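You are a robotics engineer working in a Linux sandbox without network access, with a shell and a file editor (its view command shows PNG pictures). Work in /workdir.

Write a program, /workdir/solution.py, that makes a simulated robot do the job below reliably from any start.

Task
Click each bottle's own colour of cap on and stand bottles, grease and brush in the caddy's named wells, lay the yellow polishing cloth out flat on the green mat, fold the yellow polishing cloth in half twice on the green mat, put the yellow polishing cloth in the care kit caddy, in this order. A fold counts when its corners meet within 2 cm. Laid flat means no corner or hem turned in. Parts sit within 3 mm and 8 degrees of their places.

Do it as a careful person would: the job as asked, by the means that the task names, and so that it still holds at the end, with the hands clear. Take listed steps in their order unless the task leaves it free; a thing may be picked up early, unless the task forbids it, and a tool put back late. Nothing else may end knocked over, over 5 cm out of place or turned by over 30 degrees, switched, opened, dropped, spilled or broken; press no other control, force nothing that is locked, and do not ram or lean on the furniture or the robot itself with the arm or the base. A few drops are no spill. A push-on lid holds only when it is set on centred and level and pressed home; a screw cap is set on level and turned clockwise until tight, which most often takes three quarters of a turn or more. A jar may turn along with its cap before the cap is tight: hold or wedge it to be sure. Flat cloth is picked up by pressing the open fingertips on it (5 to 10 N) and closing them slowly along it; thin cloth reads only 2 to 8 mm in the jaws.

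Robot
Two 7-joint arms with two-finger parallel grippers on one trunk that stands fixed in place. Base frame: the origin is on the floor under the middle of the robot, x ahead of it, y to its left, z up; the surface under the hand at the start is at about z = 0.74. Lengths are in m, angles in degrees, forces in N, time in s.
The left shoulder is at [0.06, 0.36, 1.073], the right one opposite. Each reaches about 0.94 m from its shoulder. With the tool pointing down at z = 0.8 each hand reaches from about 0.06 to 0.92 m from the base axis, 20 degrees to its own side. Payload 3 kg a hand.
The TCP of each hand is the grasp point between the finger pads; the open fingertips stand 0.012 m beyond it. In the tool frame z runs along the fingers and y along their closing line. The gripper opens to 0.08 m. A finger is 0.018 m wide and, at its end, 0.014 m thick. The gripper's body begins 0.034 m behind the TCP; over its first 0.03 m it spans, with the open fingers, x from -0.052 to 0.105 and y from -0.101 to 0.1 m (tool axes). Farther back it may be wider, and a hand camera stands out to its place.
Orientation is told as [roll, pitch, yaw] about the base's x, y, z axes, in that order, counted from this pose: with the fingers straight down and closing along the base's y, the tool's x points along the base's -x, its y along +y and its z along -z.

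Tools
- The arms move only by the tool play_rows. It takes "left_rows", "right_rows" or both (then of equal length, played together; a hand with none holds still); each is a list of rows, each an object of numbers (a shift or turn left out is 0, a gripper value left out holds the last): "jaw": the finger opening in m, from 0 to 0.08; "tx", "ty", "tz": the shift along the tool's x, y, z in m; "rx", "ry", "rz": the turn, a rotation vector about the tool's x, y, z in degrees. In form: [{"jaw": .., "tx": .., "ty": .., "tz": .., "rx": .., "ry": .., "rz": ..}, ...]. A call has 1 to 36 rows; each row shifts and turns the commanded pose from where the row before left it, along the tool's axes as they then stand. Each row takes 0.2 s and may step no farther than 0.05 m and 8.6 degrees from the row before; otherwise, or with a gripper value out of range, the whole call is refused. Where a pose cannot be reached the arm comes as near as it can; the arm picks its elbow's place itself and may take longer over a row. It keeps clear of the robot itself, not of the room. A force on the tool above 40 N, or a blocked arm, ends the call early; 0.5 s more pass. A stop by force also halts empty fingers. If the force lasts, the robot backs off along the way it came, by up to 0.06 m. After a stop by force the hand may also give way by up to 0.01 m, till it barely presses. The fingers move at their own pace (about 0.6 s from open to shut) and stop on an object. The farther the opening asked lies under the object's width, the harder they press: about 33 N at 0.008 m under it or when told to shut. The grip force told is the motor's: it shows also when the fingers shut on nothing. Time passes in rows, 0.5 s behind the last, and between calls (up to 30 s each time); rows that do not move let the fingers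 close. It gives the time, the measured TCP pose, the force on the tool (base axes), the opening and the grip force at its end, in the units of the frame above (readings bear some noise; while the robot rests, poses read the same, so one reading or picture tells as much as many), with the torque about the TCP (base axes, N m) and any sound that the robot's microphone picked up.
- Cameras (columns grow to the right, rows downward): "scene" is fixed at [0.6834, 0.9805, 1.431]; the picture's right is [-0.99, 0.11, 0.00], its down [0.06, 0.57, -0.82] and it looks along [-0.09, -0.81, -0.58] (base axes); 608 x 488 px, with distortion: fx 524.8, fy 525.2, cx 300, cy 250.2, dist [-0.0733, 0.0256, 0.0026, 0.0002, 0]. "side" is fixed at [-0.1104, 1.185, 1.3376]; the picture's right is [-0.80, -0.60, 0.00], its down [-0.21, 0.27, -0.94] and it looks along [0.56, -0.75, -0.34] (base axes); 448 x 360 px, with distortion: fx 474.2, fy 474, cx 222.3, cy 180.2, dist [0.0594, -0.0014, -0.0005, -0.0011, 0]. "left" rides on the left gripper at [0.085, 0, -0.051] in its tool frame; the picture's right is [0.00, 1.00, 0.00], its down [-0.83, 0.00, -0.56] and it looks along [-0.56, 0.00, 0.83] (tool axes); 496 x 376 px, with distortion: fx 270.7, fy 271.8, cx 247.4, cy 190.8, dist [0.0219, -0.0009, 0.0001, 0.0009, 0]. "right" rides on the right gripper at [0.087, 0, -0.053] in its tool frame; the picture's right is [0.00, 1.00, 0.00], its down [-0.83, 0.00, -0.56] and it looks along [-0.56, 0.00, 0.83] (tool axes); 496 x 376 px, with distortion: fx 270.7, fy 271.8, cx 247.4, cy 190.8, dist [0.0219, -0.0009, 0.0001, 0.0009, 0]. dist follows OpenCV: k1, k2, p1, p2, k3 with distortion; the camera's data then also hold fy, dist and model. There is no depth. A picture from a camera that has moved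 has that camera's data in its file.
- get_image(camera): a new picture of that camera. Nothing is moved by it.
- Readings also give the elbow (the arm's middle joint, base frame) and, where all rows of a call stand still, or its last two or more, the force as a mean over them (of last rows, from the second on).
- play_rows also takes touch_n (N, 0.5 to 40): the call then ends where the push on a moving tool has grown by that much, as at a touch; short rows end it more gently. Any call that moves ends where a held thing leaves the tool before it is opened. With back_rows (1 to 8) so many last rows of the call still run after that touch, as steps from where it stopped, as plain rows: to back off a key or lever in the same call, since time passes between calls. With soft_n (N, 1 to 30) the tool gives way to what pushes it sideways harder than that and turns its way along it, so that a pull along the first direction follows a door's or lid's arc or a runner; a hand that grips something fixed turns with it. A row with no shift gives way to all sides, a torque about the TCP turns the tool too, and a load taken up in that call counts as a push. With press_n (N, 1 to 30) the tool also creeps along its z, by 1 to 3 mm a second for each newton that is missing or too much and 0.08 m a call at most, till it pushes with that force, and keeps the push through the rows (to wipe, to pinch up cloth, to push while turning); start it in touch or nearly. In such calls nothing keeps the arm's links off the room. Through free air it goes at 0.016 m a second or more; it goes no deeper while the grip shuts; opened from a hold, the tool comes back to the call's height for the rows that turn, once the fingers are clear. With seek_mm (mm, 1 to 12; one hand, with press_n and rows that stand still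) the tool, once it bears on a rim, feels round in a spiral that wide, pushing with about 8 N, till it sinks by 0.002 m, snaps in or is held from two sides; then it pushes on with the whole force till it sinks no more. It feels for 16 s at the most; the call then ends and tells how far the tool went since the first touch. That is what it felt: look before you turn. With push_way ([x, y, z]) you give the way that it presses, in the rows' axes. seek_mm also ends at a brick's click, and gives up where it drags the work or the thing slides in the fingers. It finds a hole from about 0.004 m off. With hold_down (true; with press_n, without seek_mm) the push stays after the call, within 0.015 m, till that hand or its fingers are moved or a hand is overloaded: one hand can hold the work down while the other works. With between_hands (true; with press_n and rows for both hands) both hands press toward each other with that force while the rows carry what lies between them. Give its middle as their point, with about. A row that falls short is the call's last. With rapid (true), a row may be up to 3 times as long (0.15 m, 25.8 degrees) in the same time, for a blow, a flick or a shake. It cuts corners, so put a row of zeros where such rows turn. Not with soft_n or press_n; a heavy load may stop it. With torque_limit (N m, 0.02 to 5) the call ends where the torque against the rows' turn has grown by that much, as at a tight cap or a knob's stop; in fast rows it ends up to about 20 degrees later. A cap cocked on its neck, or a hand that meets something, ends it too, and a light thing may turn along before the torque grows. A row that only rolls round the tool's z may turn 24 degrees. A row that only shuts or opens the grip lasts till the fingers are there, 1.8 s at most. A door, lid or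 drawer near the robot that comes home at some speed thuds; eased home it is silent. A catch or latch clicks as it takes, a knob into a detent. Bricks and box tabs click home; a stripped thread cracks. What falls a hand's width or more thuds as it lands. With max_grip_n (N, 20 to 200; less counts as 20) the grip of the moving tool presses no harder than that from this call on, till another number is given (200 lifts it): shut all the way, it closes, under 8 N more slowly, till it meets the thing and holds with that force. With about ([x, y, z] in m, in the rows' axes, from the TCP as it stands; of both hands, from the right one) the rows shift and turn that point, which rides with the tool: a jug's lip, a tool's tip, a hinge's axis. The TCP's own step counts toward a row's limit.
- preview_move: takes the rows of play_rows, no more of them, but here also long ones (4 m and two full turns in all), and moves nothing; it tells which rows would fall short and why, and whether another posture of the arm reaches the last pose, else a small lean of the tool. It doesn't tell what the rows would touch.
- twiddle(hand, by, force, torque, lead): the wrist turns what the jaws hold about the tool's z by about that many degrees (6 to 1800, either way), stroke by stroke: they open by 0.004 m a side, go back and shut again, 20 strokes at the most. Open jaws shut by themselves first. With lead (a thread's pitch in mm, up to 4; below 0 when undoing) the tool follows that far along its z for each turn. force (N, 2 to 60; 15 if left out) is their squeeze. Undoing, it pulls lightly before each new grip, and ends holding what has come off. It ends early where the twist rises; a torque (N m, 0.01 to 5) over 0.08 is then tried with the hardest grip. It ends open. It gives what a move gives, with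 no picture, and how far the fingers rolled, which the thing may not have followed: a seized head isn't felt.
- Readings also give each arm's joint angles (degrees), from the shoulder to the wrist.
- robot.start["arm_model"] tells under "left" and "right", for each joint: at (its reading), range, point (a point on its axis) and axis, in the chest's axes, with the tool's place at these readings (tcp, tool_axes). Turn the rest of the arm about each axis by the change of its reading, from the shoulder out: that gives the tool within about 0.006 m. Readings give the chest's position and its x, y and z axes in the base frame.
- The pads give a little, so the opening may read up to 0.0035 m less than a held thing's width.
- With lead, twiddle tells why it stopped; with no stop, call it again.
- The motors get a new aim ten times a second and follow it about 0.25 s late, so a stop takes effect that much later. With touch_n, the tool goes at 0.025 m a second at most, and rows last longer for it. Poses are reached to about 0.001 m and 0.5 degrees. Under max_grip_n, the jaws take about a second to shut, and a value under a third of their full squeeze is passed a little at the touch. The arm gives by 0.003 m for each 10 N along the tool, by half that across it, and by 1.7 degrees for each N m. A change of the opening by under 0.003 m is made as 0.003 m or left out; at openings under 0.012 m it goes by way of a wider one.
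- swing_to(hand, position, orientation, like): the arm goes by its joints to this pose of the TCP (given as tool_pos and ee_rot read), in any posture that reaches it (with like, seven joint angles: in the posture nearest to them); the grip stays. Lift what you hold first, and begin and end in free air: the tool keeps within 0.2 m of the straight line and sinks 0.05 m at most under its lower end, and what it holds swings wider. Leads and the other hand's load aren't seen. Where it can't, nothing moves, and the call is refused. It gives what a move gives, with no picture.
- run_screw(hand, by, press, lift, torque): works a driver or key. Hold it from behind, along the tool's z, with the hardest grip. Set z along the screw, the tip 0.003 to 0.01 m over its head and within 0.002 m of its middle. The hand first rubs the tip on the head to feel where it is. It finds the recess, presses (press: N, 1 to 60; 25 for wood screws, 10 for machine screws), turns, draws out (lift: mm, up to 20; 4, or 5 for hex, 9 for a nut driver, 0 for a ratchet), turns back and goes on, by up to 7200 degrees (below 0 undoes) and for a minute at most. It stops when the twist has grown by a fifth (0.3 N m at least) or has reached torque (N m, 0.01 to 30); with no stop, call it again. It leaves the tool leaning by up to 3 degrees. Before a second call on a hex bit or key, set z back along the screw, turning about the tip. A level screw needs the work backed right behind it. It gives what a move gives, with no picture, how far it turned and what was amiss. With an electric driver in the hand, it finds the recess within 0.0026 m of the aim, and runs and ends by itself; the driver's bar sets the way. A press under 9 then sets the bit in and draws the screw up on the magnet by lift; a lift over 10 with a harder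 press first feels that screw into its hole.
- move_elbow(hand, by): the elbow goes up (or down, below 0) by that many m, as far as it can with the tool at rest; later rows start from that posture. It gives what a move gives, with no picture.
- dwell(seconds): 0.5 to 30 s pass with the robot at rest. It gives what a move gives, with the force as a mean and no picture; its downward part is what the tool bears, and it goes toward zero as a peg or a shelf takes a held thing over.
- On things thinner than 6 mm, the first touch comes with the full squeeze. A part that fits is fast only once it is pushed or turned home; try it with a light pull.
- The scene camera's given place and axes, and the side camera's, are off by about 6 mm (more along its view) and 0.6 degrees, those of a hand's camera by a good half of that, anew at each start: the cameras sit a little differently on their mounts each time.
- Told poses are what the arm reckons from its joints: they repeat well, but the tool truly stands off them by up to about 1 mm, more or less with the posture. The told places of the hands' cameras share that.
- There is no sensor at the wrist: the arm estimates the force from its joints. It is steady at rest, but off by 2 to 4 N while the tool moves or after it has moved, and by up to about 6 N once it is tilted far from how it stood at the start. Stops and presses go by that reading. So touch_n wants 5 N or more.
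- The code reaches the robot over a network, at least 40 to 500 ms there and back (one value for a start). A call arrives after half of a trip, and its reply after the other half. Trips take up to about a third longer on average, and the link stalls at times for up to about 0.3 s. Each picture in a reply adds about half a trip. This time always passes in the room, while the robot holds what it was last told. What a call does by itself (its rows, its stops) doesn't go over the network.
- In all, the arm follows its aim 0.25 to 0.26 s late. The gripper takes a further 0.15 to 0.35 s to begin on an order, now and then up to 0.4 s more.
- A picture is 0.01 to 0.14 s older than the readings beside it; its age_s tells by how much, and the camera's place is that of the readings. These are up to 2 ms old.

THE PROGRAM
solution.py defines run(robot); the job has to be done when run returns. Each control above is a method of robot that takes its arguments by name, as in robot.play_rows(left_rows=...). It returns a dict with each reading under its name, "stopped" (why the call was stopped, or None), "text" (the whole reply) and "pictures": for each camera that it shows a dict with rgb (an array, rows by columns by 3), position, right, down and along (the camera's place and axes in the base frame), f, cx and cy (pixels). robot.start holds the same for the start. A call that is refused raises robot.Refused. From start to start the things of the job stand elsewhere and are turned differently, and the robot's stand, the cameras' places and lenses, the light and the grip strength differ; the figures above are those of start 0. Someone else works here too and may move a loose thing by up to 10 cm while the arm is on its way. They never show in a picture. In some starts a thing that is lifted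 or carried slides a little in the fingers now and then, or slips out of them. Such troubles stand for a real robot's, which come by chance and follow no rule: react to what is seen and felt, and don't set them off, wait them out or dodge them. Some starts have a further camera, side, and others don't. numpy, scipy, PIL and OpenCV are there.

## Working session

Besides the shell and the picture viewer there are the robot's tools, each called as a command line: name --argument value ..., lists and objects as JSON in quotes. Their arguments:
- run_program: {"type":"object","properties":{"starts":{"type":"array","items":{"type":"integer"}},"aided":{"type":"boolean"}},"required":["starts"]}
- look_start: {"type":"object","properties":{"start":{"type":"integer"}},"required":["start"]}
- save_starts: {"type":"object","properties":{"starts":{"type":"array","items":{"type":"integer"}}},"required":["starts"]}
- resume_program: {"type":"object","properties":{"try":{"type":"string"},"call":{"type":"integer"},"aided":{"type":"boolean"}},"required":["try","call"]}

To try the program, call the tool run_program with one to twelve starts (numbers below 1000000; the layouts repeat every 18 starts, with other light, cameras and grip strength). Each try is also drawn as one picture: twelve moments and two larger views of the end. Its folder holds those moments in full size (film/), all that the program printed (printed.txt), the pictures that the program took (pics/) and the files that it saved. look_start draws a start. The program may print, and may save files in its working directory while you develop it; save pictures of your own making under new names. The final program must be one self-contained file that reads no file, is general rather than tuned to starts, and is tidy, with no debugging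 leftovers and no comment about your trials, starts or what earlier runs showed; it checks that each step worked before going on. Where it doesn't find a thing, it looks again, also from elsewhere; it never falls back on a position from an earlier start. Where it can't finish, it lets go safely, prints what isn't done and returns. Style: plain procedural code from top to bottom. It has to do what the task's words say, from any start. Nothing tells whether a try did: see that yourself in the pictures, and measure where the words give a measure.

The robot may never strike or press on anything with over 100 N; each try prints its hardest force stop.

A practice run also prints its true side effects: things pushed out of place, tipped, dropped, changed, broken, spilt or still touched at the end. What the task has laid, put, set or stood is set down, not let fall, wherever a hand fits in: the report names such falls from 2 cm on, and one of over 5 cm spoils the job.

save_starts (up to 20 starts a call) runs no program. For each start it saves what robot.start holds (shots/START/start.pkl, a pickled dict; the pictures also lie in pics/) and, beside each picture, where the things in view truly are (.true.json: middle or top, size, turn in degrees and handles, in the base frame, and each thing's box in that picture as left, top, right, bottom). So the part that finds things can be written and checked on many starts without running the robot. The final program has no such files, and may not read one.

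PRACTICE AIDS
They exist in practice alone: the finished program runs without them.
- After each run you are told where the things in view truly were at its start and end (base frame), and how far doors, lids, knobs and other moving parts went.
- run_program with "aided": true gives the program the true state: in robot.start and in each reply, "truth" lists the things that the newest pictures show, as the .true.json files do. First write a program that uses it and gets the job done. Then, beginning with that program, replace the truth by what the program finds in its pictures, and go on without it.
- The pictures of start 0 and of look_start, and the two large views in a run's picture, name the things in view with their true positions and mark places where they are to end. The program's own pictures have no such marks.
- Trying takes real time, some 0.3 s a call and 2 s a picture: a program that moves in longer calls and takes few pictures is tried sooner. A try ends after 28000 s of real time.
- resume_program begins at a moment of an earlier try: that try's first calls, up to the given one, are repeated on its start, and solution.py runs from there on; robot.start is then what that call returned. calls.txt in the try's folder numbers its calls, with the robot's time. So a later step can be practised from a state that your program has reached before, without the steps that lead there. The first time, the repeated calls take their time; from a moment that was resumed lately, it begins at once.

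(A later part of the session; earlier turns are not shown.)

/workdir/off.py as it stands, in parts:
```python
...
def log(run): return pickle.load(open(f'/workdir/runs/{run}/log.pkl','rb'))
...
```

```bash
cd /workdir; cat src/dev.py; cat build.sh mkres.py cl.sh; cat dry.py t22.py; cat off.py
```

```text
# ---- development only
import sys, pickle, time, traceback, functools
LOG=[]; CALLS=[]; TRUTH=[]; DEPTH=[0]
_call=call
def call(control, **a):
    r=_call(control, **a)
    if r.get('truth'): TRUTH[:]=r['truth']
    if control=='get_image':
        p=dict(r['pictures'][a['camera']]); p['rgb']=cv2.imencode('.png',p['rgb'])[1]
        LOG.append(dict(cam=a['camera'],pic=p,truth=r.get('truth'),S={k:v for k,v in readings.items() if k not in('pictures','text','truth')},
                        world=pickle.dumps({k:v for k,v in world.items() if k!='heap_grid'}),mounts=dict(mounts),aims=dict(aims),by=[f.name for f in traceback.extract_stack()[-7:-2]]))
    else:
        CALLS.append(dict(control=control,a={k:(v if not k.endswith('_rows') else len(v)) for k,v in a.items()},S={k:v for k,v in readings.items() if k not in('pictures','truth','arm_model')},aims=dict(aims),by=[f.name for f in traceback.extract_stack()[-7:-1]],n=len(LOG)))
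        extra=[l[:150] for l in r['text'].split('\n') if not l.startswith(('stops so far','hardest press','left_','right_','chest','t:','left joints','right joints')) and 'as much as was asked' not in l]
        if extra: print('  '*DEPTH[0]+'!',r['t'],extra)
    return r
def short(x):
    if isinstance(x,np.ndarray): return str(np.round(x,4).tolist()) if x.size<13 else 'arr'
    if isinstance(x,dict): return ('cloth(%.4f,%s,%s)'%(x['area'],x['whole'],[(np.round(bench_coords(c['at']),3).tolist(),round(c['quality'],2)) for c in x['corners']]) if 'outline' in x else 'corner(%s,%.2f)'%(np.round(bench_coords(x['at']),3).tolist(),x['quality']) if 'quality' in x else '{'+','.join(f'{k}:{short(v)}' for k,v in x.items())+'}' if len(x)<8 else 'dict')
    if isinstance(x,(tuple,list,set)): return '('+','.join(short(v) for v in list(x)[:8])+')'
    if isinstance(x,(float,np.floating)): return '%.4f'%x
    return 'fn' if callable(x) else str(x)
def traced(name):
    f=globals()[name]
    def g(*a,**k):
        print('  '*DEPTH[0]+name,short(a),'t',readings.get('t'),'#%d'%len(LOG)); DEPTH[0]+=1
        try: r=f(*a,**k)
        finally: DEPTH[0]-=1
        if r is not None: print('  '*DEPTH[0]+' ->',short(r))
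        return r
    globals()[name]=g
def traced1(name):
    f=globals()[name]
    def g(*a,**k):
        r=f(*a,**k); print('  '*DEPTH[0]+name,short(a),'->',short(r),'t',readings.get('t'),'#%d'%len(LOG)); return r
    globals()[name]=g
def traced0(name):
    f=globals()[name]
    def g(*a,**k):
        print('  '*DEPTH[0]+'C|',name); DEPTH[0]+=1
        try: return f(*a,**k)
        finally: DEPTH[0]-=1
    globals()[name]=g
for n in 'search calibrate pick shift set_down click_cap stand_in_well into_well recover'.split(): traced(n)
for n in 'lower note_things'.split(): traced1(n)
for n in 'lay_by_corner lay_by_side turn_strip stow_cloth'.split(): traced0(n)
def bc(p): return np.round([*bench_coords(p),p[2]-MAT_TOP],3).tolist()
def true_cloth():
    t=[t for t in TRUTH if t['name']=='yellow polishing cloth']
    return (np.array(t[0]['own_corners']),t[0]['lies_open']) if t else (None,None)
def say(*a): print('  '*DEPTH[0]+'C|',*a)
_see=see_cloth
def see_cloth(*a):
    cl=_see(*a); C,o=true_cloth()
    if readings['t']>TMAX: raise SystemError('time')
    if C is not None:
        ids=lambda p:min((round(distance(p,c)*1000),k) for k,c in enumerate(C))
        r=rectangle(cl['outline']); T=np.array([t['at'] for t in box_tips(cl)]); g=[round(1000*float(np.linalg.norm(a-b))) for a,b in itertools.combinations(C,2)]
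        more='gaps %s'%g if world['spines'] else 'sides %s off %s z %s %s'%((1000*np.linalg.norm(T-np.roll(T,1,0),axis=1)).round().astype(int),[ids(t)[0] for t in T],(1000*(C[[ids(t)[1] for t in T],2]-MAT_TOP)).round().astype(int),'FLAT' if lies_flat(cl) else '') if o>0.85 else 'hems '+' '.join('%.1f%s'%(f,'TF'[max(ids(e['at'])[0] for e in ends)>12]) for f,ends in whole_hems(cl))
        say('see #%d t%.0f open %.2f area %.2f %.0fx%.0f'%(len(LOG)-1,readings['t'],o,cl['area']/SIDE**2,1000*r[2],1000*r[3]),more)
    return cl
TMAX=760
_see0=_see
def held(tag):
    look('scene'); C,o=true_cloth()
    if C is not None: say(tag,'#%d'%(len(LOG)-1),*['%s w%.1f %s'%(h[0],1000*width(h),' '.join('c%d%s'%(k,(1000*(c-measured(h)[0])@measured(h)[1]).round().astype(int).tolist()) for k,c in enumerate(C) if np.linalg.norm(c-measured(h)[0])<0.06)) for h in sorted(world['pinched'])])
_pinch=pinch
def pinch(*a,**k):
    try: return _pinch(*a,**k)
    finally: held('pinch')
_plan=plan_sweep
def plan_sweep(sk,places):
    s=_plan(sk,places)
    if s: say('sweep span %.3f base %s way %.0f line %.0f L%s R%s gap %.3f'%(s['span'],bench_coords(s['base']).round(2),s['way']-world['mat_yaw'],s['line']-world['mat_yaw'],s['left'].astype(int),s['right'].astype(int),min(arms_gap(station(s,*p)) for p in places)))
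    return s
_low=lower_corner
def lower_corner(hand,near,outward,way):
    p=_low(hand,near,outward,way); C,_=true_cloth(); ax=np.array([way,outward])
    if C is not None: say('lower',hand,'#%d'%(len(LOG)-1),'shift',(1000*ax@(p-near)).round(),'true-seen',[(1000*np.r_[ax@(c[:2]-p),c[2]-MAT_TOP]).round().tolist() for c in C if distance(c,p)<0.04 and c[2]<MAT_TOP+0.028])
    return p
_fold=lay_over
def lay_over(sweep,layers):
    _fold(sweep,layers); look('scene'); C,_=true_cloth(); ax=np.array([heading(world['spines'][-1]),heading(world['spines'][-1]+90)])
    if C is not None: say('folded #%d'%(len(LOG)-1),[(1000*np.r_[ax@(c[:2]-world['cloth'])+[SIDE/4,0],c[2]-MAT_TOP]).round().astype(int).tolist() for c in C],'gaps',[round(1000*float(np.linalg.norm(a-b))) for a,b in itertools.combinations(C,2)])
def report(tag,cam='scene'):
    look(cam); C,_=true_cloth(); ax=np.array([heading(world['spines'][-1]),heading(world['spines'][-1]+90)])
    if C is not None: say(tag,'#%d'%(len(LOG)-1),[(1000*np.r_[ax@(c[:2]-C[0,:2]),c[2]-MAT_TOP]).round().astype(int).tolist() for c in C],'gaps',[round(1000*float(np.linalg.norm(a-b))) for a,b in itertools.combinations(C,2)])
_again=corner_again
def corner_again(view,corner,eye):
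    p=_again(view,corner,eye); C,_=true_cloth(); ax=np.array([corner['inward'],heading(angle_of(corner['inward'])+90)])
    if C is not None: say('again',view['camera'],'#%d'%(len(LOG)-1),'moved',(1000*ax@(p-corner['at'])).round(),'true',[(1000*np.r_[ax@(c[:2]-p),c[2]-MAT_TOP]).round().tolist() for c in C if distance(c,p)<0.03])
    return p
def resumed(r):
    global robot
    robot=r; st=pickle.loads(STATE); readings.update(st['S']); readings.update(r.start); world.update(st['world']); world['pinched']=set(world['pinched']); world.setdefault('leading',[]); world.setdefault('by hem',False); world.setdefault('spines',[]); mounts.update(st['mounts'])
    world['heap_grid']=make_grid(bench_point(-0.1,-0.15),world['mat_yaw'],0.5,0.36,0.01)
    aims.update({h:measured_pose(h) for h in HANDS})
    for h in HANDS:
        if h not in mounts: calibrate(h)
    exec(RESUME)
STATE=None
_run=run
def run(r):
    out=sys.stdout; sys.stdout=open('out.txt','w',buffering=1)
    try: (resumed if STATE else _run)(r)
    except Exception: traceback.print_exc(file=sys.stdout); print(traceback.format_exc()[-300:],file=out)
    finally: print(mounts); pickle.dump(LOG,open('log.pkl','wb')); pickle.dump(CALLS,open('calls.pkl','wb'))
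TRIES=3
cd /workdir; cat src/p[0-9]_*.py $@ > solution.py; python3 -m pyflakes solution.py 2>/dev/null | head; python3 -c "import solution"
# usage: mkres.py RUN LOGINDEX 'code'  -> builds solution.py for resuming; prints the call number
import sys,pickle,os,re
run,k,code=sys.argv[1],int(sys.argv[2]),sys.argv[3]
L=pickle.load(open(f'/workdir/runs/{run}/log.pkl','rb')); l=L[k]
st=dict(S=l['S'],world=pickle.loads(l['world']),mounts=l['mounts'])
open('/workdir/src/state.py','w').write(f'STATE={pickle.dumps(st)!r}\nRESUME={code!r}\n')
os.system('bash /workdir/build.sh src/dev.py src/state.py '+' '.join(sys.argv[4:]))
t=l['S']['t']; print([x.strip() for x in open(f'/workdir/runs/{run}/calls.txt') if 'get_image' in x and abs(float(x.split()[1])-t)<0.8], t)
for r in "$@"; do echo == $r; grep 'C|\|went wrong\|While making\|Gave up\|not good\|!\|Error\|Could' /workdir/runs/$r/out.txt | grep -v "can: row 1.]\|since the first\|snap\|\['stops so far: .'\]\|take_both\|again [lr]" | sed 's/ *C| //; s/ gaps \[[^]]*\] corners//; s/ box / /; s/ base \[.*\] #/ #/' | cut -c1-${W:-150}; done
# kinematic dry run
from off import *
G=load(*all_parts()); globals().update(G)
def setup(s):
    st=pickle.load(open(f'shots/{s}/start.pkl','rb')); readings.update(st); world.clear(); T=start_truth(s)+start_truth(s+18)
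    world.update(shoulders={hand: np.array(st['arm_model'][hand]['point'][0]) for hand in HANDS},parts={}, held={}, pinched=set(), leading=[], spines=[], **{'by hem':False}, capped={'oil':1,'wash':1}, stowed=set(WELLS))
    G['measured_pose']=measured_pose; G['measured']=measured; G['width']=width; aims.update({hand: measured_pose(hand) for hand in HANDS}); mounts.clear(); G['hiding']=hiding
    class R: start=st
    G['robot']=R; find_bench()
    for c in('left','right'): note_heaps(prepared(st['pictures'][c],c))
    t=[t for t in T if t['name']=='care kit caddy' and 'centre' in t][0]; world['caddy']=np.r_[t['centre'][:2],t['yaw']+180]
    t=[t for t in T if t['name']=='green mat'][0]; world['mat']=np.array(t['top'][:2]); world['mat_yaw']=t['yaw']-90
    for n in WELLS: world['parts'][n]=well_place(n)
    world['heaps']['yellow'][:]=0
    G.update(measured=lambda h:(aims[h][:3],tool_axes(aims[h])),width=lambda h:0.0035,hiding=lambda v,*a:v); return T
STRETCH=[0.24]; VERB=[0]
def fake_move(paths,step=0.04,turn=7.0,jaw=None,rest=0,**o):
    import traceback
    pts=clutter('yellow','orange'); now=dict(aims); worst=[1,1,0]
    if o.get('touch_n')==5 and len(world['pinched'])==2 and len(paths)==1:
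        h=list(paths)[0]; g=paths[h][-1]; p=aims[OTHER[h]][:2]+STRETCH[0]*unit((g-aims[OTHER[h]])[:2]); paths={h:[make_pose(at_height(p,g[2]),g[3],g[4:])]}
    elif o.get('touch_n')==5:
        paths={h:[make_pose(at_height(p[-1],max(p[-1][2],0.756)),p[-1][3],p[-1][4:])] for h,p in paths.items()}
    for wp in zip(*paths.values()):
        for f in np.linspace(0,1,8)[1:]:
            P=dict(now); P.update({h:now[h]+f*(g-now[h]) for h,g in zip(paths,wp)})
            worst[0]=min(worst[0],arms_gap(P))
            for h in paths:
                worst[1]=min(worst[1],room_gap(P[h],0.03,pts),1 if wrist_clears(h,P[h],pts) else -1)
                worst[2]=max(worst[2],np.linalg.norm(wrist_of(h,P[h][:3],tool_axes(P[h]))-shoulder(h))-REACH)
        now.update(zip(paths,wp))
    aims.update(now); who=[f.name for f in traceback.extract_stack()[-5:-1] if f.name not in('move','<module>')]
    if worst[0]<0.012 or worst[1]<0.002 or worst[2]>0.006 or VERB[0]: print('    ',who[-2:],list(paths),'arms %.3f room %.3f over %.3f'%tuple(worst), *( [show(h) for h in paths] ))
    return 'touch_n' in o
def show(h): p=aims[h]; return '%s(%.3f,%.3f,%.3f y%.0f l%.0f)'%(h[0],*bench_coords(p),p[2],p[3]-world['mat_yaw'],np.linalg.norm(p[4:]))
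def polygon(uv):
    P=np.array([bench_point(*p)[:2] for p in uv]); out=np.concatenate([np.linspace(a,b,max(2,round(distance(a,b)/0.002)),endpoint=False) for a,b in zip(P,np.roll(P,-1,0))])
    return {'outline':out,'whole':True,'area':cv2.contourArea(P.astype(np.float32)),'corners':find_corners(out,np.ones(len(out),bool)),'middle':P.mean(0)}
CL=[None]
G.update(move_hands=fake_move,set_jaws=lambda *a,**k:None,width=lambda h:0.002,raise_elbow=lambda h:None,look=lambda h:{'at':aims[h][:3]},corner_again=lambda v,c,e:c['at'],find_cloth=lambda v:CL[0],note_heaps=lambda v:None,hiding=lambda v,*a:v,
         miss=lambda h,p:np.abs(aims[h]-p).max(),measured=lambda h:(aims[h][:3],tool_axes(aims[h])))
STANDS={'A':4,'B':1,'C':7,'D':8,'E':13}

def fake_call(control,**a):
    if a.get('press_n'):
        for h in HANDS:
            if h+'_rows' in a: aims[h]=shifted(aims[h],*0.01*tool_axes(aims[h])[:,2])
    return {'stopped':None}
_mp=G['measured_pose']
def arm(): G.update(call=fake_call,measured_pose=lambda h:aims[h],search=lambda *a:None)
from dry import *
import sys
def sw(s): return 'base %s way %.0f line %.0f span %.3f L%s R%s'%(bench_coords(s['base']).round(3),s['way']-world['mat_yaw'],s['line']-world['mat_yaw'],s['span'],s['left'],s['right'])
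_ps=G['plan_sweep']; LAST=[None]
def ps(*a,**k):
    t=time.time(); r=_ps(*a,**k)
    if r is None: print('     no plan'); return r
    LAST[0]=r; print('     plan',sw(r),'gap %.3f'%min(arms_gap(station(r,*p)) for p in a[1]),'lean',[round(max(np.linalg.norm(station(r,*p)[h][4:]) for p in a[1])) for h in HANDS],'%.1fs'%(time.time()-t)); return r
G['plan_sweep']=ps
_p=G['pinch']
def pn(*a): _p(*a); print('     pinch',[show(h) for h in a[0]])
G['pinch']=pn
G['lower_corner']=lambda h,near,out,way: near+0.008*out
DONE=[0]; _olc=G['on_lower_corners']
def olc(s,l): r=_olc(s,l); DONE[0]=1; LAST[0]=r; return r
G['on_lower_corners']=olc
_lo=G['lay_over']
def lo(s,l): DONE[0]=0; _lo(s,l); print('     fold',sw(LAST[0]),show('left'),show('right'))
G['lay_over']=lo
def rect(s,a,b,w):
    P=[bench_coords(s['base']+x*heading(s['way'])+y*heading(s['way']+90)) for x,y in((a,-w),(b,-w),(b,w),(a,w))]; world['cloth']=bench_point(*np.mean(P,0))[:2]; return polygon(P)
def ccw(P):
    P=np.array(P); return P if cv2.contourArea(P.astype(np.float32),True)>0 else P[::-1]
_rel=G['release']; HELD={}
def rel(*h,**k): HELD.update({x:bench_coords(aims[x]) for x in h}); _rel(*h,**k)
G['release']=rel
for n in sys.argv[1]:
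    setup(STANDS[n]); arm(); print('==',n); t0=time.time()
    try:
        world['cloth']=bench_point(-0.42,-0.3)[:2]
        CL[0]=polygon([(-0.424,-0.441),(-0.36,-0.36),(-0.369,-0.22),(-0.414,-0.199),(-0.479,-0.278)])
        cloth_step(); print('  laid',show('left'),show('right'),list(world['pinched']))
        a=bench_coords(aims['right']); d=unit(bench_coords(world['cloth'])-a); e=np.array([-d[1],d[0]])
        CL[0]=polygon(ccw([a,a+0.26*d-0.105*e,a+0.365*d,a+0.26*d+0.105*e])); cloth_step(); print('  side',show('left'),show('right'),list(world['pinched']))
        a,b=HELD['right'],HELD['left']; w=-heading(LAST[0]['way']-world['mat_yaw']); x=unit(b-a); sg=np.sign(x[0]*w[1]-x[1]*w[0]); x=heading(angle_of(x)-20*sg); y=heading(angle_of(x)+90*sg)
        CL[0]=polygon(ccw([a,a+0.272*x+0.1*y,a+0.272*(x+y),a+0.272*y])); cloth_step(); print('  hem',world['by hem'])
        CL[0]=rect(LAST[0],-0.137,0.137,0.137); print('  relay',lay_by_hem(see_cloth()))
        CL[0]=rect(LAST[0],-0.137,0.137,0.137); print('  fold1',lies_flat(CL[0])); cloth_step()
        CL[0]=rect(LAST[0],-0.0,0.14,0.14); print('  turn'); cloth_step(); print('    ',show(strong_hand()))
        if len(world['spines'])==1: CL[0]=rect(LAST[0],0.2-0.275,0.2,0.0675); print('  fold2'); cloth_step()
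        CL[0]=rect(LAST[0],-0.0,0.145,0.07); print('  stow',world['spines']); cloth_step(); print('    ',show(strong_hand()))
    except Trouble as e: print('  TROUBLE',e)
    print('  time',round(time.time()-t0,1))
import pickle,json,glob,numpy as np,cv2,time,os
def load(*parts):
    src=''.join(open(f'/workdir/src/{p}.py').read() for p in parts); g={}; exec(compile(src,'sol','exec'),g); return g
def all_parts(): return [os.path.basename(f)[:-3] for f in sorted(glob.glob('/workdir/src/p[0-9]_*.py'))]
def start_truth(s):
    T={}
    for f in glob.glob(f'/workdir/shots/{s}/pics/*.true.json'):
        d=json.load(open(f)); d=d['things'] if 'things' in d else list(d.values())[0]
        for t in d: T[(t['name'],tuple(t.get('centre',t.get('top'))))]=t
    return list(T.values())
def restore(G,l):
    G['readings'].update(l['S']); w=G['world']; w.clear(); w.update(pickle.loads(l['world'])); G['mounts'].clear(); G['mounts'].update(l['mounts']); G['aims'].update(l['aims'])
    if 'mat' in w: w['heap_grid']=G['make_grid'](G['bench_point'](-0.1,-0.15),w['mat_yaw'],0.5,0.36,0.01)
    p=dict(l['pic']); p['rgb']=cv2.imdecode(p['rgb'],1); return G['prepared'](p,l['cam'])
def log(run): return pickle.load(open(f'/workdir/runs/{run}/log.pkl','rb'))
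def sheet(ims,cols,out='/workdir/v/a.png',scale=1.0,tags=None):
    ims=[np.clip(i,0,255).astype(np.uint8) for i in ims]; ims=[np.dstack([i]*3) if i.ndim==2 else i.copy() for i in ims]
    ims=[cv2.resize(i,None,fx=scale,fy=scale,interpolation=cv2.INTER_AREA) for i in ims]
    h=max(i.shape[0] for i in ims); w=max(i.shape[1] for i in ims); W=np.zeros((h*((len(ims)+cols-1)//cols),w*cols,3),np.uint8)
    for k,i in enumerate(ims):
        if tags: cv2.putText(i,str(tags[k]),(3,13),0,0.45,(255,0,255),1,cv2.LINE_AA)
        W[h*(k//cols):h*(k//cols)+i.shape[0],w*(k%cols):w*(k%cols)+i.shape[1]]=i
    cv2.imwrite(out,W[...,::-1])
```

```bash
cd /workdir; python3 - <<'E'
from off import *
L=log('054_start19')
for i in (53,64,len(L)-1):
    for t in L[i]['truth'] or []:
        if 'cloth' in t['name']: print(i,t)
E
W=150 bash cl.sh 054_start19 054_start20 | head -90; cat t35.py
```

```text
53 {'name': 'yellow polishing cloth', 'centre': [0.664, 0.314, 0.743], 'corners': [[0.653, 0.123, 0.75], [0.859, 0.303, 0.747], [0.675, 0.511, 0.746], [0.47, 0.323, 0.743]], 'top_z': 0.75, 'own_corners': [[0.675, 0.511, 0.746], [0.859, 0.303, 0.747], [0.653, 0.123, 0.75], [0.47, 0.323, 0.743]], 'lies_open': 1.0}
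64 {'name': 'yellow polishing cloth', 'centre': [0.645, 0.304, 0.744], 'corners': [[0.497, 0.257, 0.743], [0.593, 0.164, 0.741], [0.791, 0.349, 0.746], [0.698, 0.451, 0.743]], 'top_z': 0.76, 'own_corners': [[0.788, 0.348, 0.748], [0.791, 0.349, 0.746], [0.593, 0.164, 0.741], [0.584, 0.174, 0.756]], 'lies_open': 0.52}
92 {'name': 'yellow polishing cloth', 'centre': [0.668, 0.316, 0.744], 'corners': [[0.64, 0.13, 0.741], [0.851, 0.292, 0.744], [0.702, 0.504, 0.751], [0.479, 0.345, 0.747]], 'top_z': 0.755, 'own_corners': [[0.64, 0.13, 0.741], [0.843, 0.287, 0.753], [0.702, 0.504, 0.751], [0.479, 0.345, 0.747]], 'lies_open': 0.98}
== 054_start19
A step went wrong: the fingers met something over the grease.
see #37 t250 open 0.28 area 0.28 216x134 hems 
lay_by_corner
pinch #39 r w3.0 c0[-12, -25, 49] c2[24, -12, 15]
see #40 t288 open 0.50 area 0.41 224x206 hems 
lay_by_side
pinch #42 l w10.4 c1[9, -1, 22] r w3.0 c2[25, -10, 18]
sweep span 0.238 base [-0.1   0.04] way -90 line -160 L[0 6] R[180   0] gap 0.032
see #43 t326 open 0.85 area 0.89 277x254 hems 3.1F 2.4F 0.6T
pinch #46 l w1.9 c0[7, 3, 23] r w1.9 c3[6, -1, 4]
sweep span 0.254 base [-0.08  0.  ] way -90 line -180 L[ 0 24] R[180   0] gap 0.012
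see #48 t377 open 0.97 area 1.03 280x278 sides [269 263 274 275] off [1, 3, 1, 2] z [10  1  1  2] 
pinch #51 l w1.5 c1[12, 0, 11] r w1.9 c2[10, 0, 13]
sweep span 0.255 base [-0.08  0.  ] way -90 line -180 L[ 0 24] R[180   0] gap 0.013
see #53 t436 open 1.00 area 1.05 281x280 sides [274 276 276 271] off [2, 3, 1, 2] z [5 4 1 8] FLAT
pinch #56 l w1.9 c0[6, 0, 2] r w1.9 c3[14, -1, 11]
lower left #57 shift [-6. -8.] true-seen [[0.0, 2.0, 5.0]]
lower right #58 shift [12. 22.] true-seen [[-3.0, -0.0, 1.0]]
lower left #59 shift [2. 7.] true-seen [[-1.0, 2.0, 5.0]]
lower right #60 shift [1. 9.] true-seen [[-4.0, -2.0, 1.0]]
lower left #61 shift [-1.  7.] true-seen [[0.0, 1.0, 5.0]]
lower right #62 shift [-4.  9.] true-seen [[-3.0, -2.0, 3.0]]
folded #63 [[-8, -130, 6], [-9, -133, 4], [-27, 137, -1], [-13, 138, 14]] gaps [4, 268, 268, 271, 271, 20]
see #64 t484 open 0.52 area 0.53 284x143 gaps [4, 268, 268, 271, 271, 20]
turn_strip
sweep span 0.105 base [-0.09 -0.05] way -250 line -160 L[ 0 18] R[180  18] gap 0.033
see #65 t508 open 0.51 area 0.53 284x142 gaps [5, 267, 267, 271, 271, 20]
pinch #68 l w2.2  r w2.6 c2[17, 33, 46] c3[8, 0, 10]
lower right #69 shift [15. 36.] true-seen [[2.0, -2.0, 6.0], [-0.0, 1.0, 4.0]]
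lower right #70 shift [-0. 10.] true-seen [[2.0, -1.0, 6.0], [-0.0, 1.0, 4.0]]
lower right #71 shift [ 1. 11.] true-seen [[1.0, -2.0, 6.0], [-1.0, 1.0, 4.0]]
folded #72 [[-8, 66, 3], [-10, 68, 1], [129, -51, 8], [5, 62, 15]] gaps [4, 180, 18, 184, 21, 168]
see #73 t559 open 0.28 area 0.29 168x143 gaps [4, 180, 18, 184, 21, 168]
stow_cloth
pinch #76 l w4.1 c2[-13, 2, 9]
see #77 t598 open 0.24 area 0.27 172x152 gaps [21, 141, 18, 152, 32, 148]
The fold is not good enough; the cloth is spread out again.
lay_by_corner
pinch #79 r w11.1 c2[-47, -33, 14]
  ! 627.6 ['stopped in row 19 (left hand): the arm was blocked (arm near the other arm); the commanded pose is now the measured one']
A step went wrong: stopped in row 19 (left hand): the arm was blocked (arm near the other arm); the commanded pose is now the measured one.
see #80 t641 open 0.24 area 0.25 158x151 hems 
lay_by_corner
pinch #82 r w2.6 
see #83 t683 open 0.43 area 0.34 192x177 hems 
lay_by_side
see #84 t700 open 0.44 area 0.46 275x172 hems 6.8F
pinch #87 l w2.6 c2[12, 0, 14] r w3.3 c3[14, 3, 47]
sweep span 0.231 base [-0.13 -0.  ] way -74 line -180 L[ 0 18] R[180  12] gap 0.012
see #88 t754 open 0.76 area 0.82 279x267 hems 2.8F 0.7T
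pinch #91 l w2.6 c1[0, -1, 11] r w1.5 c0[7, 1, 14]
sweep span 0.245 base [-0.09  0.  ] way -90 line -180 L[ 0 24] R[180   0] gap 0.010
    if readings['t']>TMAX: raise SystemError('time')
SystemError: time
== 054_start20
see #32 t229 open 0.28 area 0.28 207x148 hems 
lay_by_corner
pinch #34 r w2.7 c2[-21, 21, 22]
see #35 t270 open 0.53 area 0.44 229x215 hems 
lay_by_side
pinch #37 l w2.3 c0[34, 2, 10] r w2.7 c2[-25, 16, 24]
sweep span 0.282 base [-0.08  0.05] way -90 line -160 L[0 0] R[180   0] gap 0.037
see #38 t306 open 0.50 area 0.52 274x238 hems 3.1F
pinch #41 l w2.3 c1[3, 11, 22] r w2.7 c2[-8, -21, 35]
sweep span 0.233 base [-0.12 -0.  ] way -74 line -180 L[ 0 18] R[180  12] gap 0.013
see #42 t350 open 0.92 area 0.95 275x274 sides [272 270 248 246] off [1, 4, 2, 1] z [3 3 3 7] 
pinch #45 l w2.0 c0[3, 0, 11] r w2.0 c3[7, 1, -2]
sweep span 0.251 base [-0.08 -0.  ] way -90 line -180 L[ 0 24] R[180   0] gap 0.011
see #46 t403 open 0.99 area 1.03 280x278 sides [268 269 267 267] off [3, 3, 3, 1] z [1 1 2 5] 
pinch #49 l w2.3 c1[9, 0, 12] r w2.0 c2[11, 1, 6]
sweep span 0.250 base [-0.08  0.  ] way -90 line -180 L[ 0 24] R[180   0] gap 0.011
see #50 t456 open 0.99 area 1.03 280x280 sides [260 271 274 268] off [4, 3, 3, 5] z [ 1  1  4 14] 
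pinch #53 l w2.3 c0[8, 0, 13] r w2.0 c3[15, 1, 11]
sweep span 0.252 base [-0.08 -0.  ] way -90 line -180 L[ 0 24] R[180   0] gap 0.012
see #54 t510 open 0.97 area 1.03 280x277 sides [262 258 276 270] off [3, 5, 4, 4] z [13  1  1 12] 
pinch #57 l w2.3 c1[10, 0, 13] r w5.5 c2[10, 2, 6]
sweep span 0.258 base [-0.08  0.  ] way -90 line -180 L[ 0 24] R[180   0] gap 0.013
see #58 t565 open 0.98 area 1.04 283x277 sides [273 256 271 273] off [6, 6, 5, 1] z [15  1  7  7] 
pinch #61 l w2.0 c3[1, 0, -6] r w2.3 c2[2, 0, 1]
sweep span 0.253 base [-0.08  0.  ] way -90 line -180 L[ 0 24] R[180   0] gap 0.012
see #62 t616 open 1.00 area 1.05 280x280 sides [268 276 270 274] off [3, 5, 5, 3] z [11 10  1  1] 
pinch #65 l w2.3 c0[2, 0, 0] r w2.3 c1[-1, 1, 12]
sweep span 0.247 base [-0.08  0.  ] way -90 line -180 L[ 0 24] R[180   0] gap 0.010
see #66 t672 open 0.98 area 1.03 278x276 sides [272 271 257 258] off [3, 3, 16, 4] z [ 1  7 12  1] 
pinch #69 l w2.0 c3[0, 0, 13] r w2.0 c2[9, 0, 3]
sweep span 0.251 base [-0.08  0.  ] way -90 line -180 L[ 0 24] R[180   0] gap 0.011
see #70 t727 open 0.99 area 1.04 281x279 sides [266 266 260 273] off [9, 3, 6, 4] z [ 7 10  1  1] 
pinch #73 l w2.7 c3[-6, 0, 0] r w2.3 c2[11, 1, 2]
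sweep span 0.252 base [-0.08 -0.  ] way -90 line -180 L[ 0 24] R[180   0] gap 0.012
# top-down crops of the cloth at every see_cloth: t35.py RUN[,RUN] [cols] [size]
from off import *
import sys
G=load(*all_parts()); globals().update(G)
ims=[];tags=[]; S=int(sys.argv[3]) if len(sys.argv)>3 else 220
for run in sys.argv[1].split(','):
    run,*sel=run.split(':'); L=log(run)
    for k,l in enumerate(L):
        if 'see_cloth' not in l['by'] or (sel and not int(sel[0])<=k<int(sel[1])): continue
        v=restore(G,l); cl=find_cloth(v)
        if not cl: continue
        lo,hi=bench_coords(cl['outline']).min(0),bench_coords(cl['outline']).max(0)
        g=make_grid(bench_point(*(lo+hi)/2),world['mat_yaw'],0.185,0.185,0.37/S)[::-1]
        im=np.clip(from_above(v,g,CLOTH_LEVEL,'rgb')[0],0,255).astype(np.uint8).copy(); px=lambda p:tuple(int(x) for x in grid_cells(g,p[:2]))
        for c in cl['corners']:
            if c['quality']>0.3: cv2.putText(im,'%d'%(10*c['quality']),px(c['at']-0.012*c['inward']),0,0.35,(255,255,255),1)
        t=[t for t in (l['truth'] or []) if t['name']=='yellow polishing cloth']
        for j,c in enumerate(t[0]['own_corners'] if t else []):
            p=px(on_level(v,project(v,np.array(c)),CLOTH_LEVEL)[0]); cv2.circle(im,p,3,(255,0,0),1); cv2.putText(im,str(j),(p[0]+3,p[1]+10),0,0.4,(0,0,255),1)
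        ims.append(im); tags.append(f"{run[9:]}#{k}")
sheet(ims,int(sys.argv[2]) if len(sys.argv)>2 else 7,tags=tags)
```

```bash
cd /workdir; ls runs | tr '\n' ' ' | cut -c1-1500; echo; grep -n "^def \|^# " src/exp*.py | cut -c1-150; for r in $(ls runs | grep '^0[2-5]' | grep -v '^054'); do n=$(grep -c gaps runs/$r/out.txt 2>/dev/null); [ "$n" != 0 ] && echo "$r: $(grep gaps runs/$r/out.txt | sed 's/\[\[.*\]\]//; s/ *C| //' | cut -c1-75 | head -4 | tr '\n' '|')"; done | cut -c1-330
```

```text
002_start0 003_start0 003_start13 003_start17 003_start8 004_start13 004_start8 005_start0 006_start0 007_start0 008_start0 008_start13 008_start4 008_start7 009_start0 010_start0 012_start1 012_start13 012_start16 012_start4 012_start7 012_start8 013_start1 013_start13 013_start16 013_start4 013_start7 013_start8 014_start0 014_start1 014_start13 014_start2 014_start3 014_start4 014_start5 014_start8 015_start1 016_start1 017_start1 018_start1 019_start1 020_start1 021_start1 022_start1 023_start1 024_start1 025_start1 026_start1 027_start1 028_start1 029_start1 030_start1 031_start1 032_start1 033_start1 034_start1 035_start1 036_start1 037_start1 038_start1 039_start1 040_start1 041_start1 041_start4 042_start1 042_start4 042_start7 043_start1 044_start1 045_start1 046_start1 047_start1 048_start1 049_start1 050_start0 050_start13 050_start2 050_start4 050_start5 050_start7 050_start8 050_start9 051_start1 052_start2 053_start2 054_start18 054_start19 054_start20 054_start21 054_start22 054_start23 054_start24 054_start25 054_start26 054_start27 054_start28 054_start31 

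src/exp.py:2:def tc(cam='scene'):
src/exp.py:4:def bc(p): return np.round([*bench_coords(p),p[2]-MAT_TOP],3).tolist()
src/exp.py:5:def tell(tag,cams=('scene',)):
src/exp.py:11:def raw_pinch(hand,point,closing,jaw=0.04,force=5,slack=0,press=7):
src/exp.py:18:def bpose(hand,u,v,up): return reaching(hand,bench_point(u,v,MAT_TOP+up),aims[hand][3])
src/exp.py:19:def both(path,us,**o): move_hands({h:[bpose(h,us[h],v,up) for v,up in path] for h in HANDS},**o)
src/exp.py:20:def take_side(sign,a=0.004,b=0.01,jaw=0.04):
src/exp.py:25:def let(hands,cams=HANDS):
src/exp.py:28:def relay(sign,shake=False):
src/exp.py:36:def exp2():
src/exp.py:38:def overview(tag):
src/exp.py:40:def fold1(sign,short=0.014,peak=0.11):
src/exp.py:48:def exp3():
src/exp.py:50:def trial(hand,k,j,a,b,turn=0,jaw=0.04,press=7,grip=40):
src/exp.py:61:def exp4():
src/exp.py:66:def touch_at(hand,point,closing,jaw=0.04):
src/exp.py:70:def shut(hands,press=7,grip=20):
src/exp.py:73:def take_side(sign,a=0.002,b=0.009,jaw=0.04):
src/exp.py:79:def midfold1(sign,b=0.012,jaw=0.04):
src/exp.py:86:def midfold2(sign,jaw=0.04,press=8):
src/exp.py:92:def exp5():
src/exp.py:94:def trial2(tag,pt,closing,jaw,press,lift=0.03):
src/exp.py:97:def exp6():
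src/exp.py:106:def stow(sign,a=0.012,jaw=0.05,press=10):
src/exp.py:115:def exp7():
src/exp.py:117:def fold5(sign,us,x0,short=0.014,taut=True,leans=None):
src/exp.py:134:def turn_strip(to=(-0.135,0.0)):
src/exp.py:142:def exp8():
src/exp.py:144:def gaps(tag):
src/exp.py:146:def fold6(sign,a=0.006,jaw=0.04,press=8,short=0.003,x0=None):
src/exp.py:159:def exp9():
src/exp.py:161:def fold7(sign,a_spine=0.006,a_open=0.012,b=0.01,jaw=0.045,press=9,short=0.003,tl=15,tr=8):
src/exp2.py:3:def symmetric(pose, inward, jaw):
src/exp2.py:5:def stow_test(which, aside, jaw, inset, press=10, sym=False, flip=False):
src/exp2.py:11:def slide(hand, here, along, there, turn, period=180):
src/exp2.py:24:def drag_test(jaw=0.06, inset=0.028, up=0.06, aside=0.0):
src/exp3.py:2:def run(r):
src/exp4.py:3:def hem_pair(cloth,out):
src/exp4.py:6:def carry(sweep,place):
src/exp4.py:9:def relay(out,path,jaw=0.018,fwd=0):
src/exp4.py:18:def ex1():
src/exp4.py:21:def ex2():
027_start1: fold2 #14 pair gaps [0.087, 0.062, 0.062, 0.052, 0.042, 0.013]|
028_start1: fold2 #15 pair gaps [0.024, 0.034, 0.028, 0.056, 0.035, 0.046]|
029_start1: fold2 #18 pair gaps [0.013, 0.034, 0.043, 0.025, 0.034, 0.009]|
032_start1: see #0 t830 open 0.50 area 0.54 box 0.291x0.142 gaps [13, 268, 267, 271, 27|see #1 t849 open 0.49 area 0.53 box 0.290x0.140 gaps [13, 268, 269, 270, 27|see #11 t913 open 0.28 area 0.30 box 0.162x0.158 gaps [26, 54, 38, 31, 13, |
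033_start1: see #0 t769 open 0.95 area 1.00 box 0.282x0.274 gaps [245, 366, 263, 272, 3|see #9 t828 open 0.50 area 0.54 box 0.292x0.143 gaps [20, 263, 271, 275, 28|see #10 t847 open 0.50 area 0.54 box 0.294x0.141 gaps [20, 262, 269, 274, 2|
034_start1: see #1 t770 open 0.95 area 1.00 box 0.282x0.274 gaps [245, 366, 263, 272, 3|see #10 t829 open 0.50 area 0.54 box 0.290x0.141 gaps [12, 269, 271, 272, 2|see #11 t847 open 0.49 area 0.53 box 0.291x0.139 gaps [11, 267, 269, 271, 2|see #21 t910 open 0.28 area 0.29 box 0.175x0.146 gaps [51, 67, 168, 18, 157|
035_start1: see #0 t830 open 0.50 area 0.54 box 0.290x0.140 gaps [12, 269, 271, 272, 27|see #4 t839 open 0.50 area 0.53 box 0.290x0.140 gaps [12, 269, 271, 272, 27|see #5 t868 open 0.50 area 0.54 box 0.287x0.141 gaps [10, 269, 271, 273, 27|
036_start1: see #0 t848 open 0.49 area 0.53 box 0.291x0.139 gaps [11, 267, 269, 271, 27|
037_start1: see #0 t848 open 0.49 area 0.53 box 0.290x0.139 gaps [11, 267, 269, 271, 27|
038_start1: see #0 t848 open 0.49 area 0.53 box 0.290x0.139 gaps [11, 267, 269, 271, 27|see #10 t915 open 0.27 area 0.28 box 0.157x0.145 gaps [63, 41, 42, 44, 42, |
039_start1: see #0 t848 open 0.49 area 0.53 box 0.290x0.139 gaps [11, 267, 269, 271, 27|see #9 t914 open 0.27 area 0.28 box 0.157x0.144 gaps [14, 16, 15, 12, 17, 2|
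041_start1: 
041_start4: 
042_start1: 
042_start4: 
042_start7: 
043_start1: folded #3  gaps [12, 19, 12, 16, 17, 18]|see #4 t905 open 0.26 area 0.28 box 0.157x0.146 gaps [12, 19, 12, 16, 17, 1|
044_start1: see #1 t910 open 0.26 area 0.28 box 0.156x0.146 gaps [12, 19, 12, 16, 17, 1|see #4 t940 open 0.25 area 0.28 box 0.158x0.147 gaps [11, 17, 12, 7, 23, 29|
045_start1: see #0 t906 open 0.26 area 0.28 box 0.156x0.146 gaps [12, 19, 12, 16, 17, 1|before  gaps [12, 19, 12, 16, 17, 18]|pressed 0.0071  gaps [12, 20, 14, 15, 17, 19]|dragged  gaps [13, 19, 11, 13, 15, 20]|
046_start1: before #0  gaps [12, 19, 12, 16, 17, 18]|see #2 t910 open 0.26 area 0.28 box 0.156x0.146 gaps [12, 19, 12, 16, 17, 1|stowed #5  gaps [40, 101, 119, 134, 155, 22]|see #6 t944 open 0.23 area 0.27 box 0.169x0.168 gaps [40, 101, 119, 134, 15|
047_start1: see #1 t910 open 0.26 area 0.28 box 0.157x0.146 gaps [12, 19, 12, 16, 17, 1|stowed #4  gaps [119, 131, 122, 12, 23, 26]|see #5 t943 open 0.22 area 0.24 box 0.149x0.147 gaps [119, 131, 122, 12, 23|
048_start1: see #1 t910 open 0.26 area 0.28 box 0.156x0.146 gaps [12, 19, 12, 16, 17, 1|stowed #4  gaps [3, 24, 10, 25, 13, 21]|see #5 t941 open 0.25 area 0.29 box 0.159x0.159 gaps [3, 24, 10, 25, 13, 21|
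049_start1: see #1 t910 open 0.26 area 0.28 box 0.156x0.146 gaps [12, 19, 12, 16, 17, 1|turned #2  gaps [13, 13, 16, 12, 20, 19]|see #3 t927 open 0.27 area 0.28 box 0.153x0.145 gaps [13, 13, 16, 12, 20, 1|over #6  gaps [13, 7, 20, 8, 21, 16]|
050_start13: see #31 t200 open 0.29 area 0.29 box 0.232x0.143 gaps [94, 71, 137, 137, 22|see #34 t237 open 0.47 area 0.48 box 0.332x0.148 gaps [202, 308, 171, 142, |see #37 t270 open 0.39 area 0.24 box 0.174x0.170 gaps [173, 299, 159, 191, |see #41 t309 open 0.43 area 0.39 box 0.282x0.158 gaps [223, 305, 202, 180, |
050_start2: see #32 t267 open 0.28 area 0.28 box 0.207x0.147 gaps [98, 70, 128, 162, 22|see #35 t306 open 0.34 area 0.29 box 0.230x0.131 gaps [70, 239, 187, 222, 1|see #38 t360 open 0.34 area 0.36 box 0.277x0.146 gaps [194, 79, 48, 181, 24|see #41 t396 open 0.41 area 0.42 box 0.343x0.136 gaps [137, 340, 204, 220, |
050_start4: see #31 t198 open 0.27 area 0.28 box 0.216x0.134 gaps [103, 69, 134, 97, 23|see #34 t233 open 0.31 area 0.22 box 0.185x0.143 gaps [157, 262, 166, 168, |see #38 t289 open 0.61 area 0.64 box 0.280x0.240 gaps [137, 304, 275, 207, |see #41 t332 open 0.75 area 0.79 box 0.273x0.267 gaps [265, 164, 229, 221, |
050_start7: see #32 t194 open 0.30 area 0.30 box 0.226x0.145 gaps [100, 58, 138, 128, 2|see #35 t228 open 0.23 area 0.27 box 0.230x0.131 gaps [82, 161, 49, 163, 51|see #36 t262 open 0.25 area 0.25 box 0.230x0.120 gaps [106, 211, 102, 115, |see #39 t289 open 0.27 area 0.27 box 0.248x0.118 gaps [107, 225, 98, 129, 6|
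050_start8: see #35 t252 open 0.23 area 0.22 box 0.228x0.102 gaps [90, 86, 161, 137, 23|see #39 t274 open 0.23 area 0.22 box 0.229x0.100 gaps [90, 86, 161, 137, 23|see #44 t313 open 0.26 area 0.25 box 0.242x0.109 gaps [84, 77, 165, 143, 23|see #47 t348 open 0.29 area 0.18 box 0.153x0.140 gaps [129, 61, 78, 138, 19|
050_start9: see #31 t229 open 0.27 area 0.27 box 0.220x0.127 gaps [98, 25, 127, 111, 22|
051_start1: see #0 t769 open 0.95 area 1.00 box 0.281x0.274 gaps [245, 366, 263, 272, 3|side -90.0 span 0.249 gaps [-0.004, 0.013, 0.015, 0.023, 0.032] [True, True|see #5 t817 open 0.99 area 1.05 box 0.283x0.281 gaps [274, 389, 268, 272, 3|side 90.0 span 0.247 gaps [-0.005, 0.012, 0.013, 0.022, 0.031] [True, True]|
052_start2: see #0 t268 open 0.28 area 0.28 box 0.207x0.147 gaps [98, 70, 128, 162, 225|
053_start2: see #0 t268 open 0.28 area 0.28 box 0.207x0.147 gaps [98, 70, 128, 162, 225|see #4 t309 open 0.54 area 0.45 box 0.230x0.190 gaps [241, 84, 88, 203, 329|see #6 t340 open 0.53 area 0.44 box 0.209x0.199 gaps [205, 62, 94, 160, 287|see #8 t368 open 0.46 area 0.37 box 0.193x0.189 gaps [205, 27, 88, 181, 290|grep: runs/041_start1/out.txt: No such file or directory
grep: runs/041_start4/out.txt: No such file or directory
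grep: runs/042_start1/out.txt: No such file or directory
grep: runs/042_start4/out.txt: No such file or directory
grep: runs/042_start7/out.txt: No such file or directory
```

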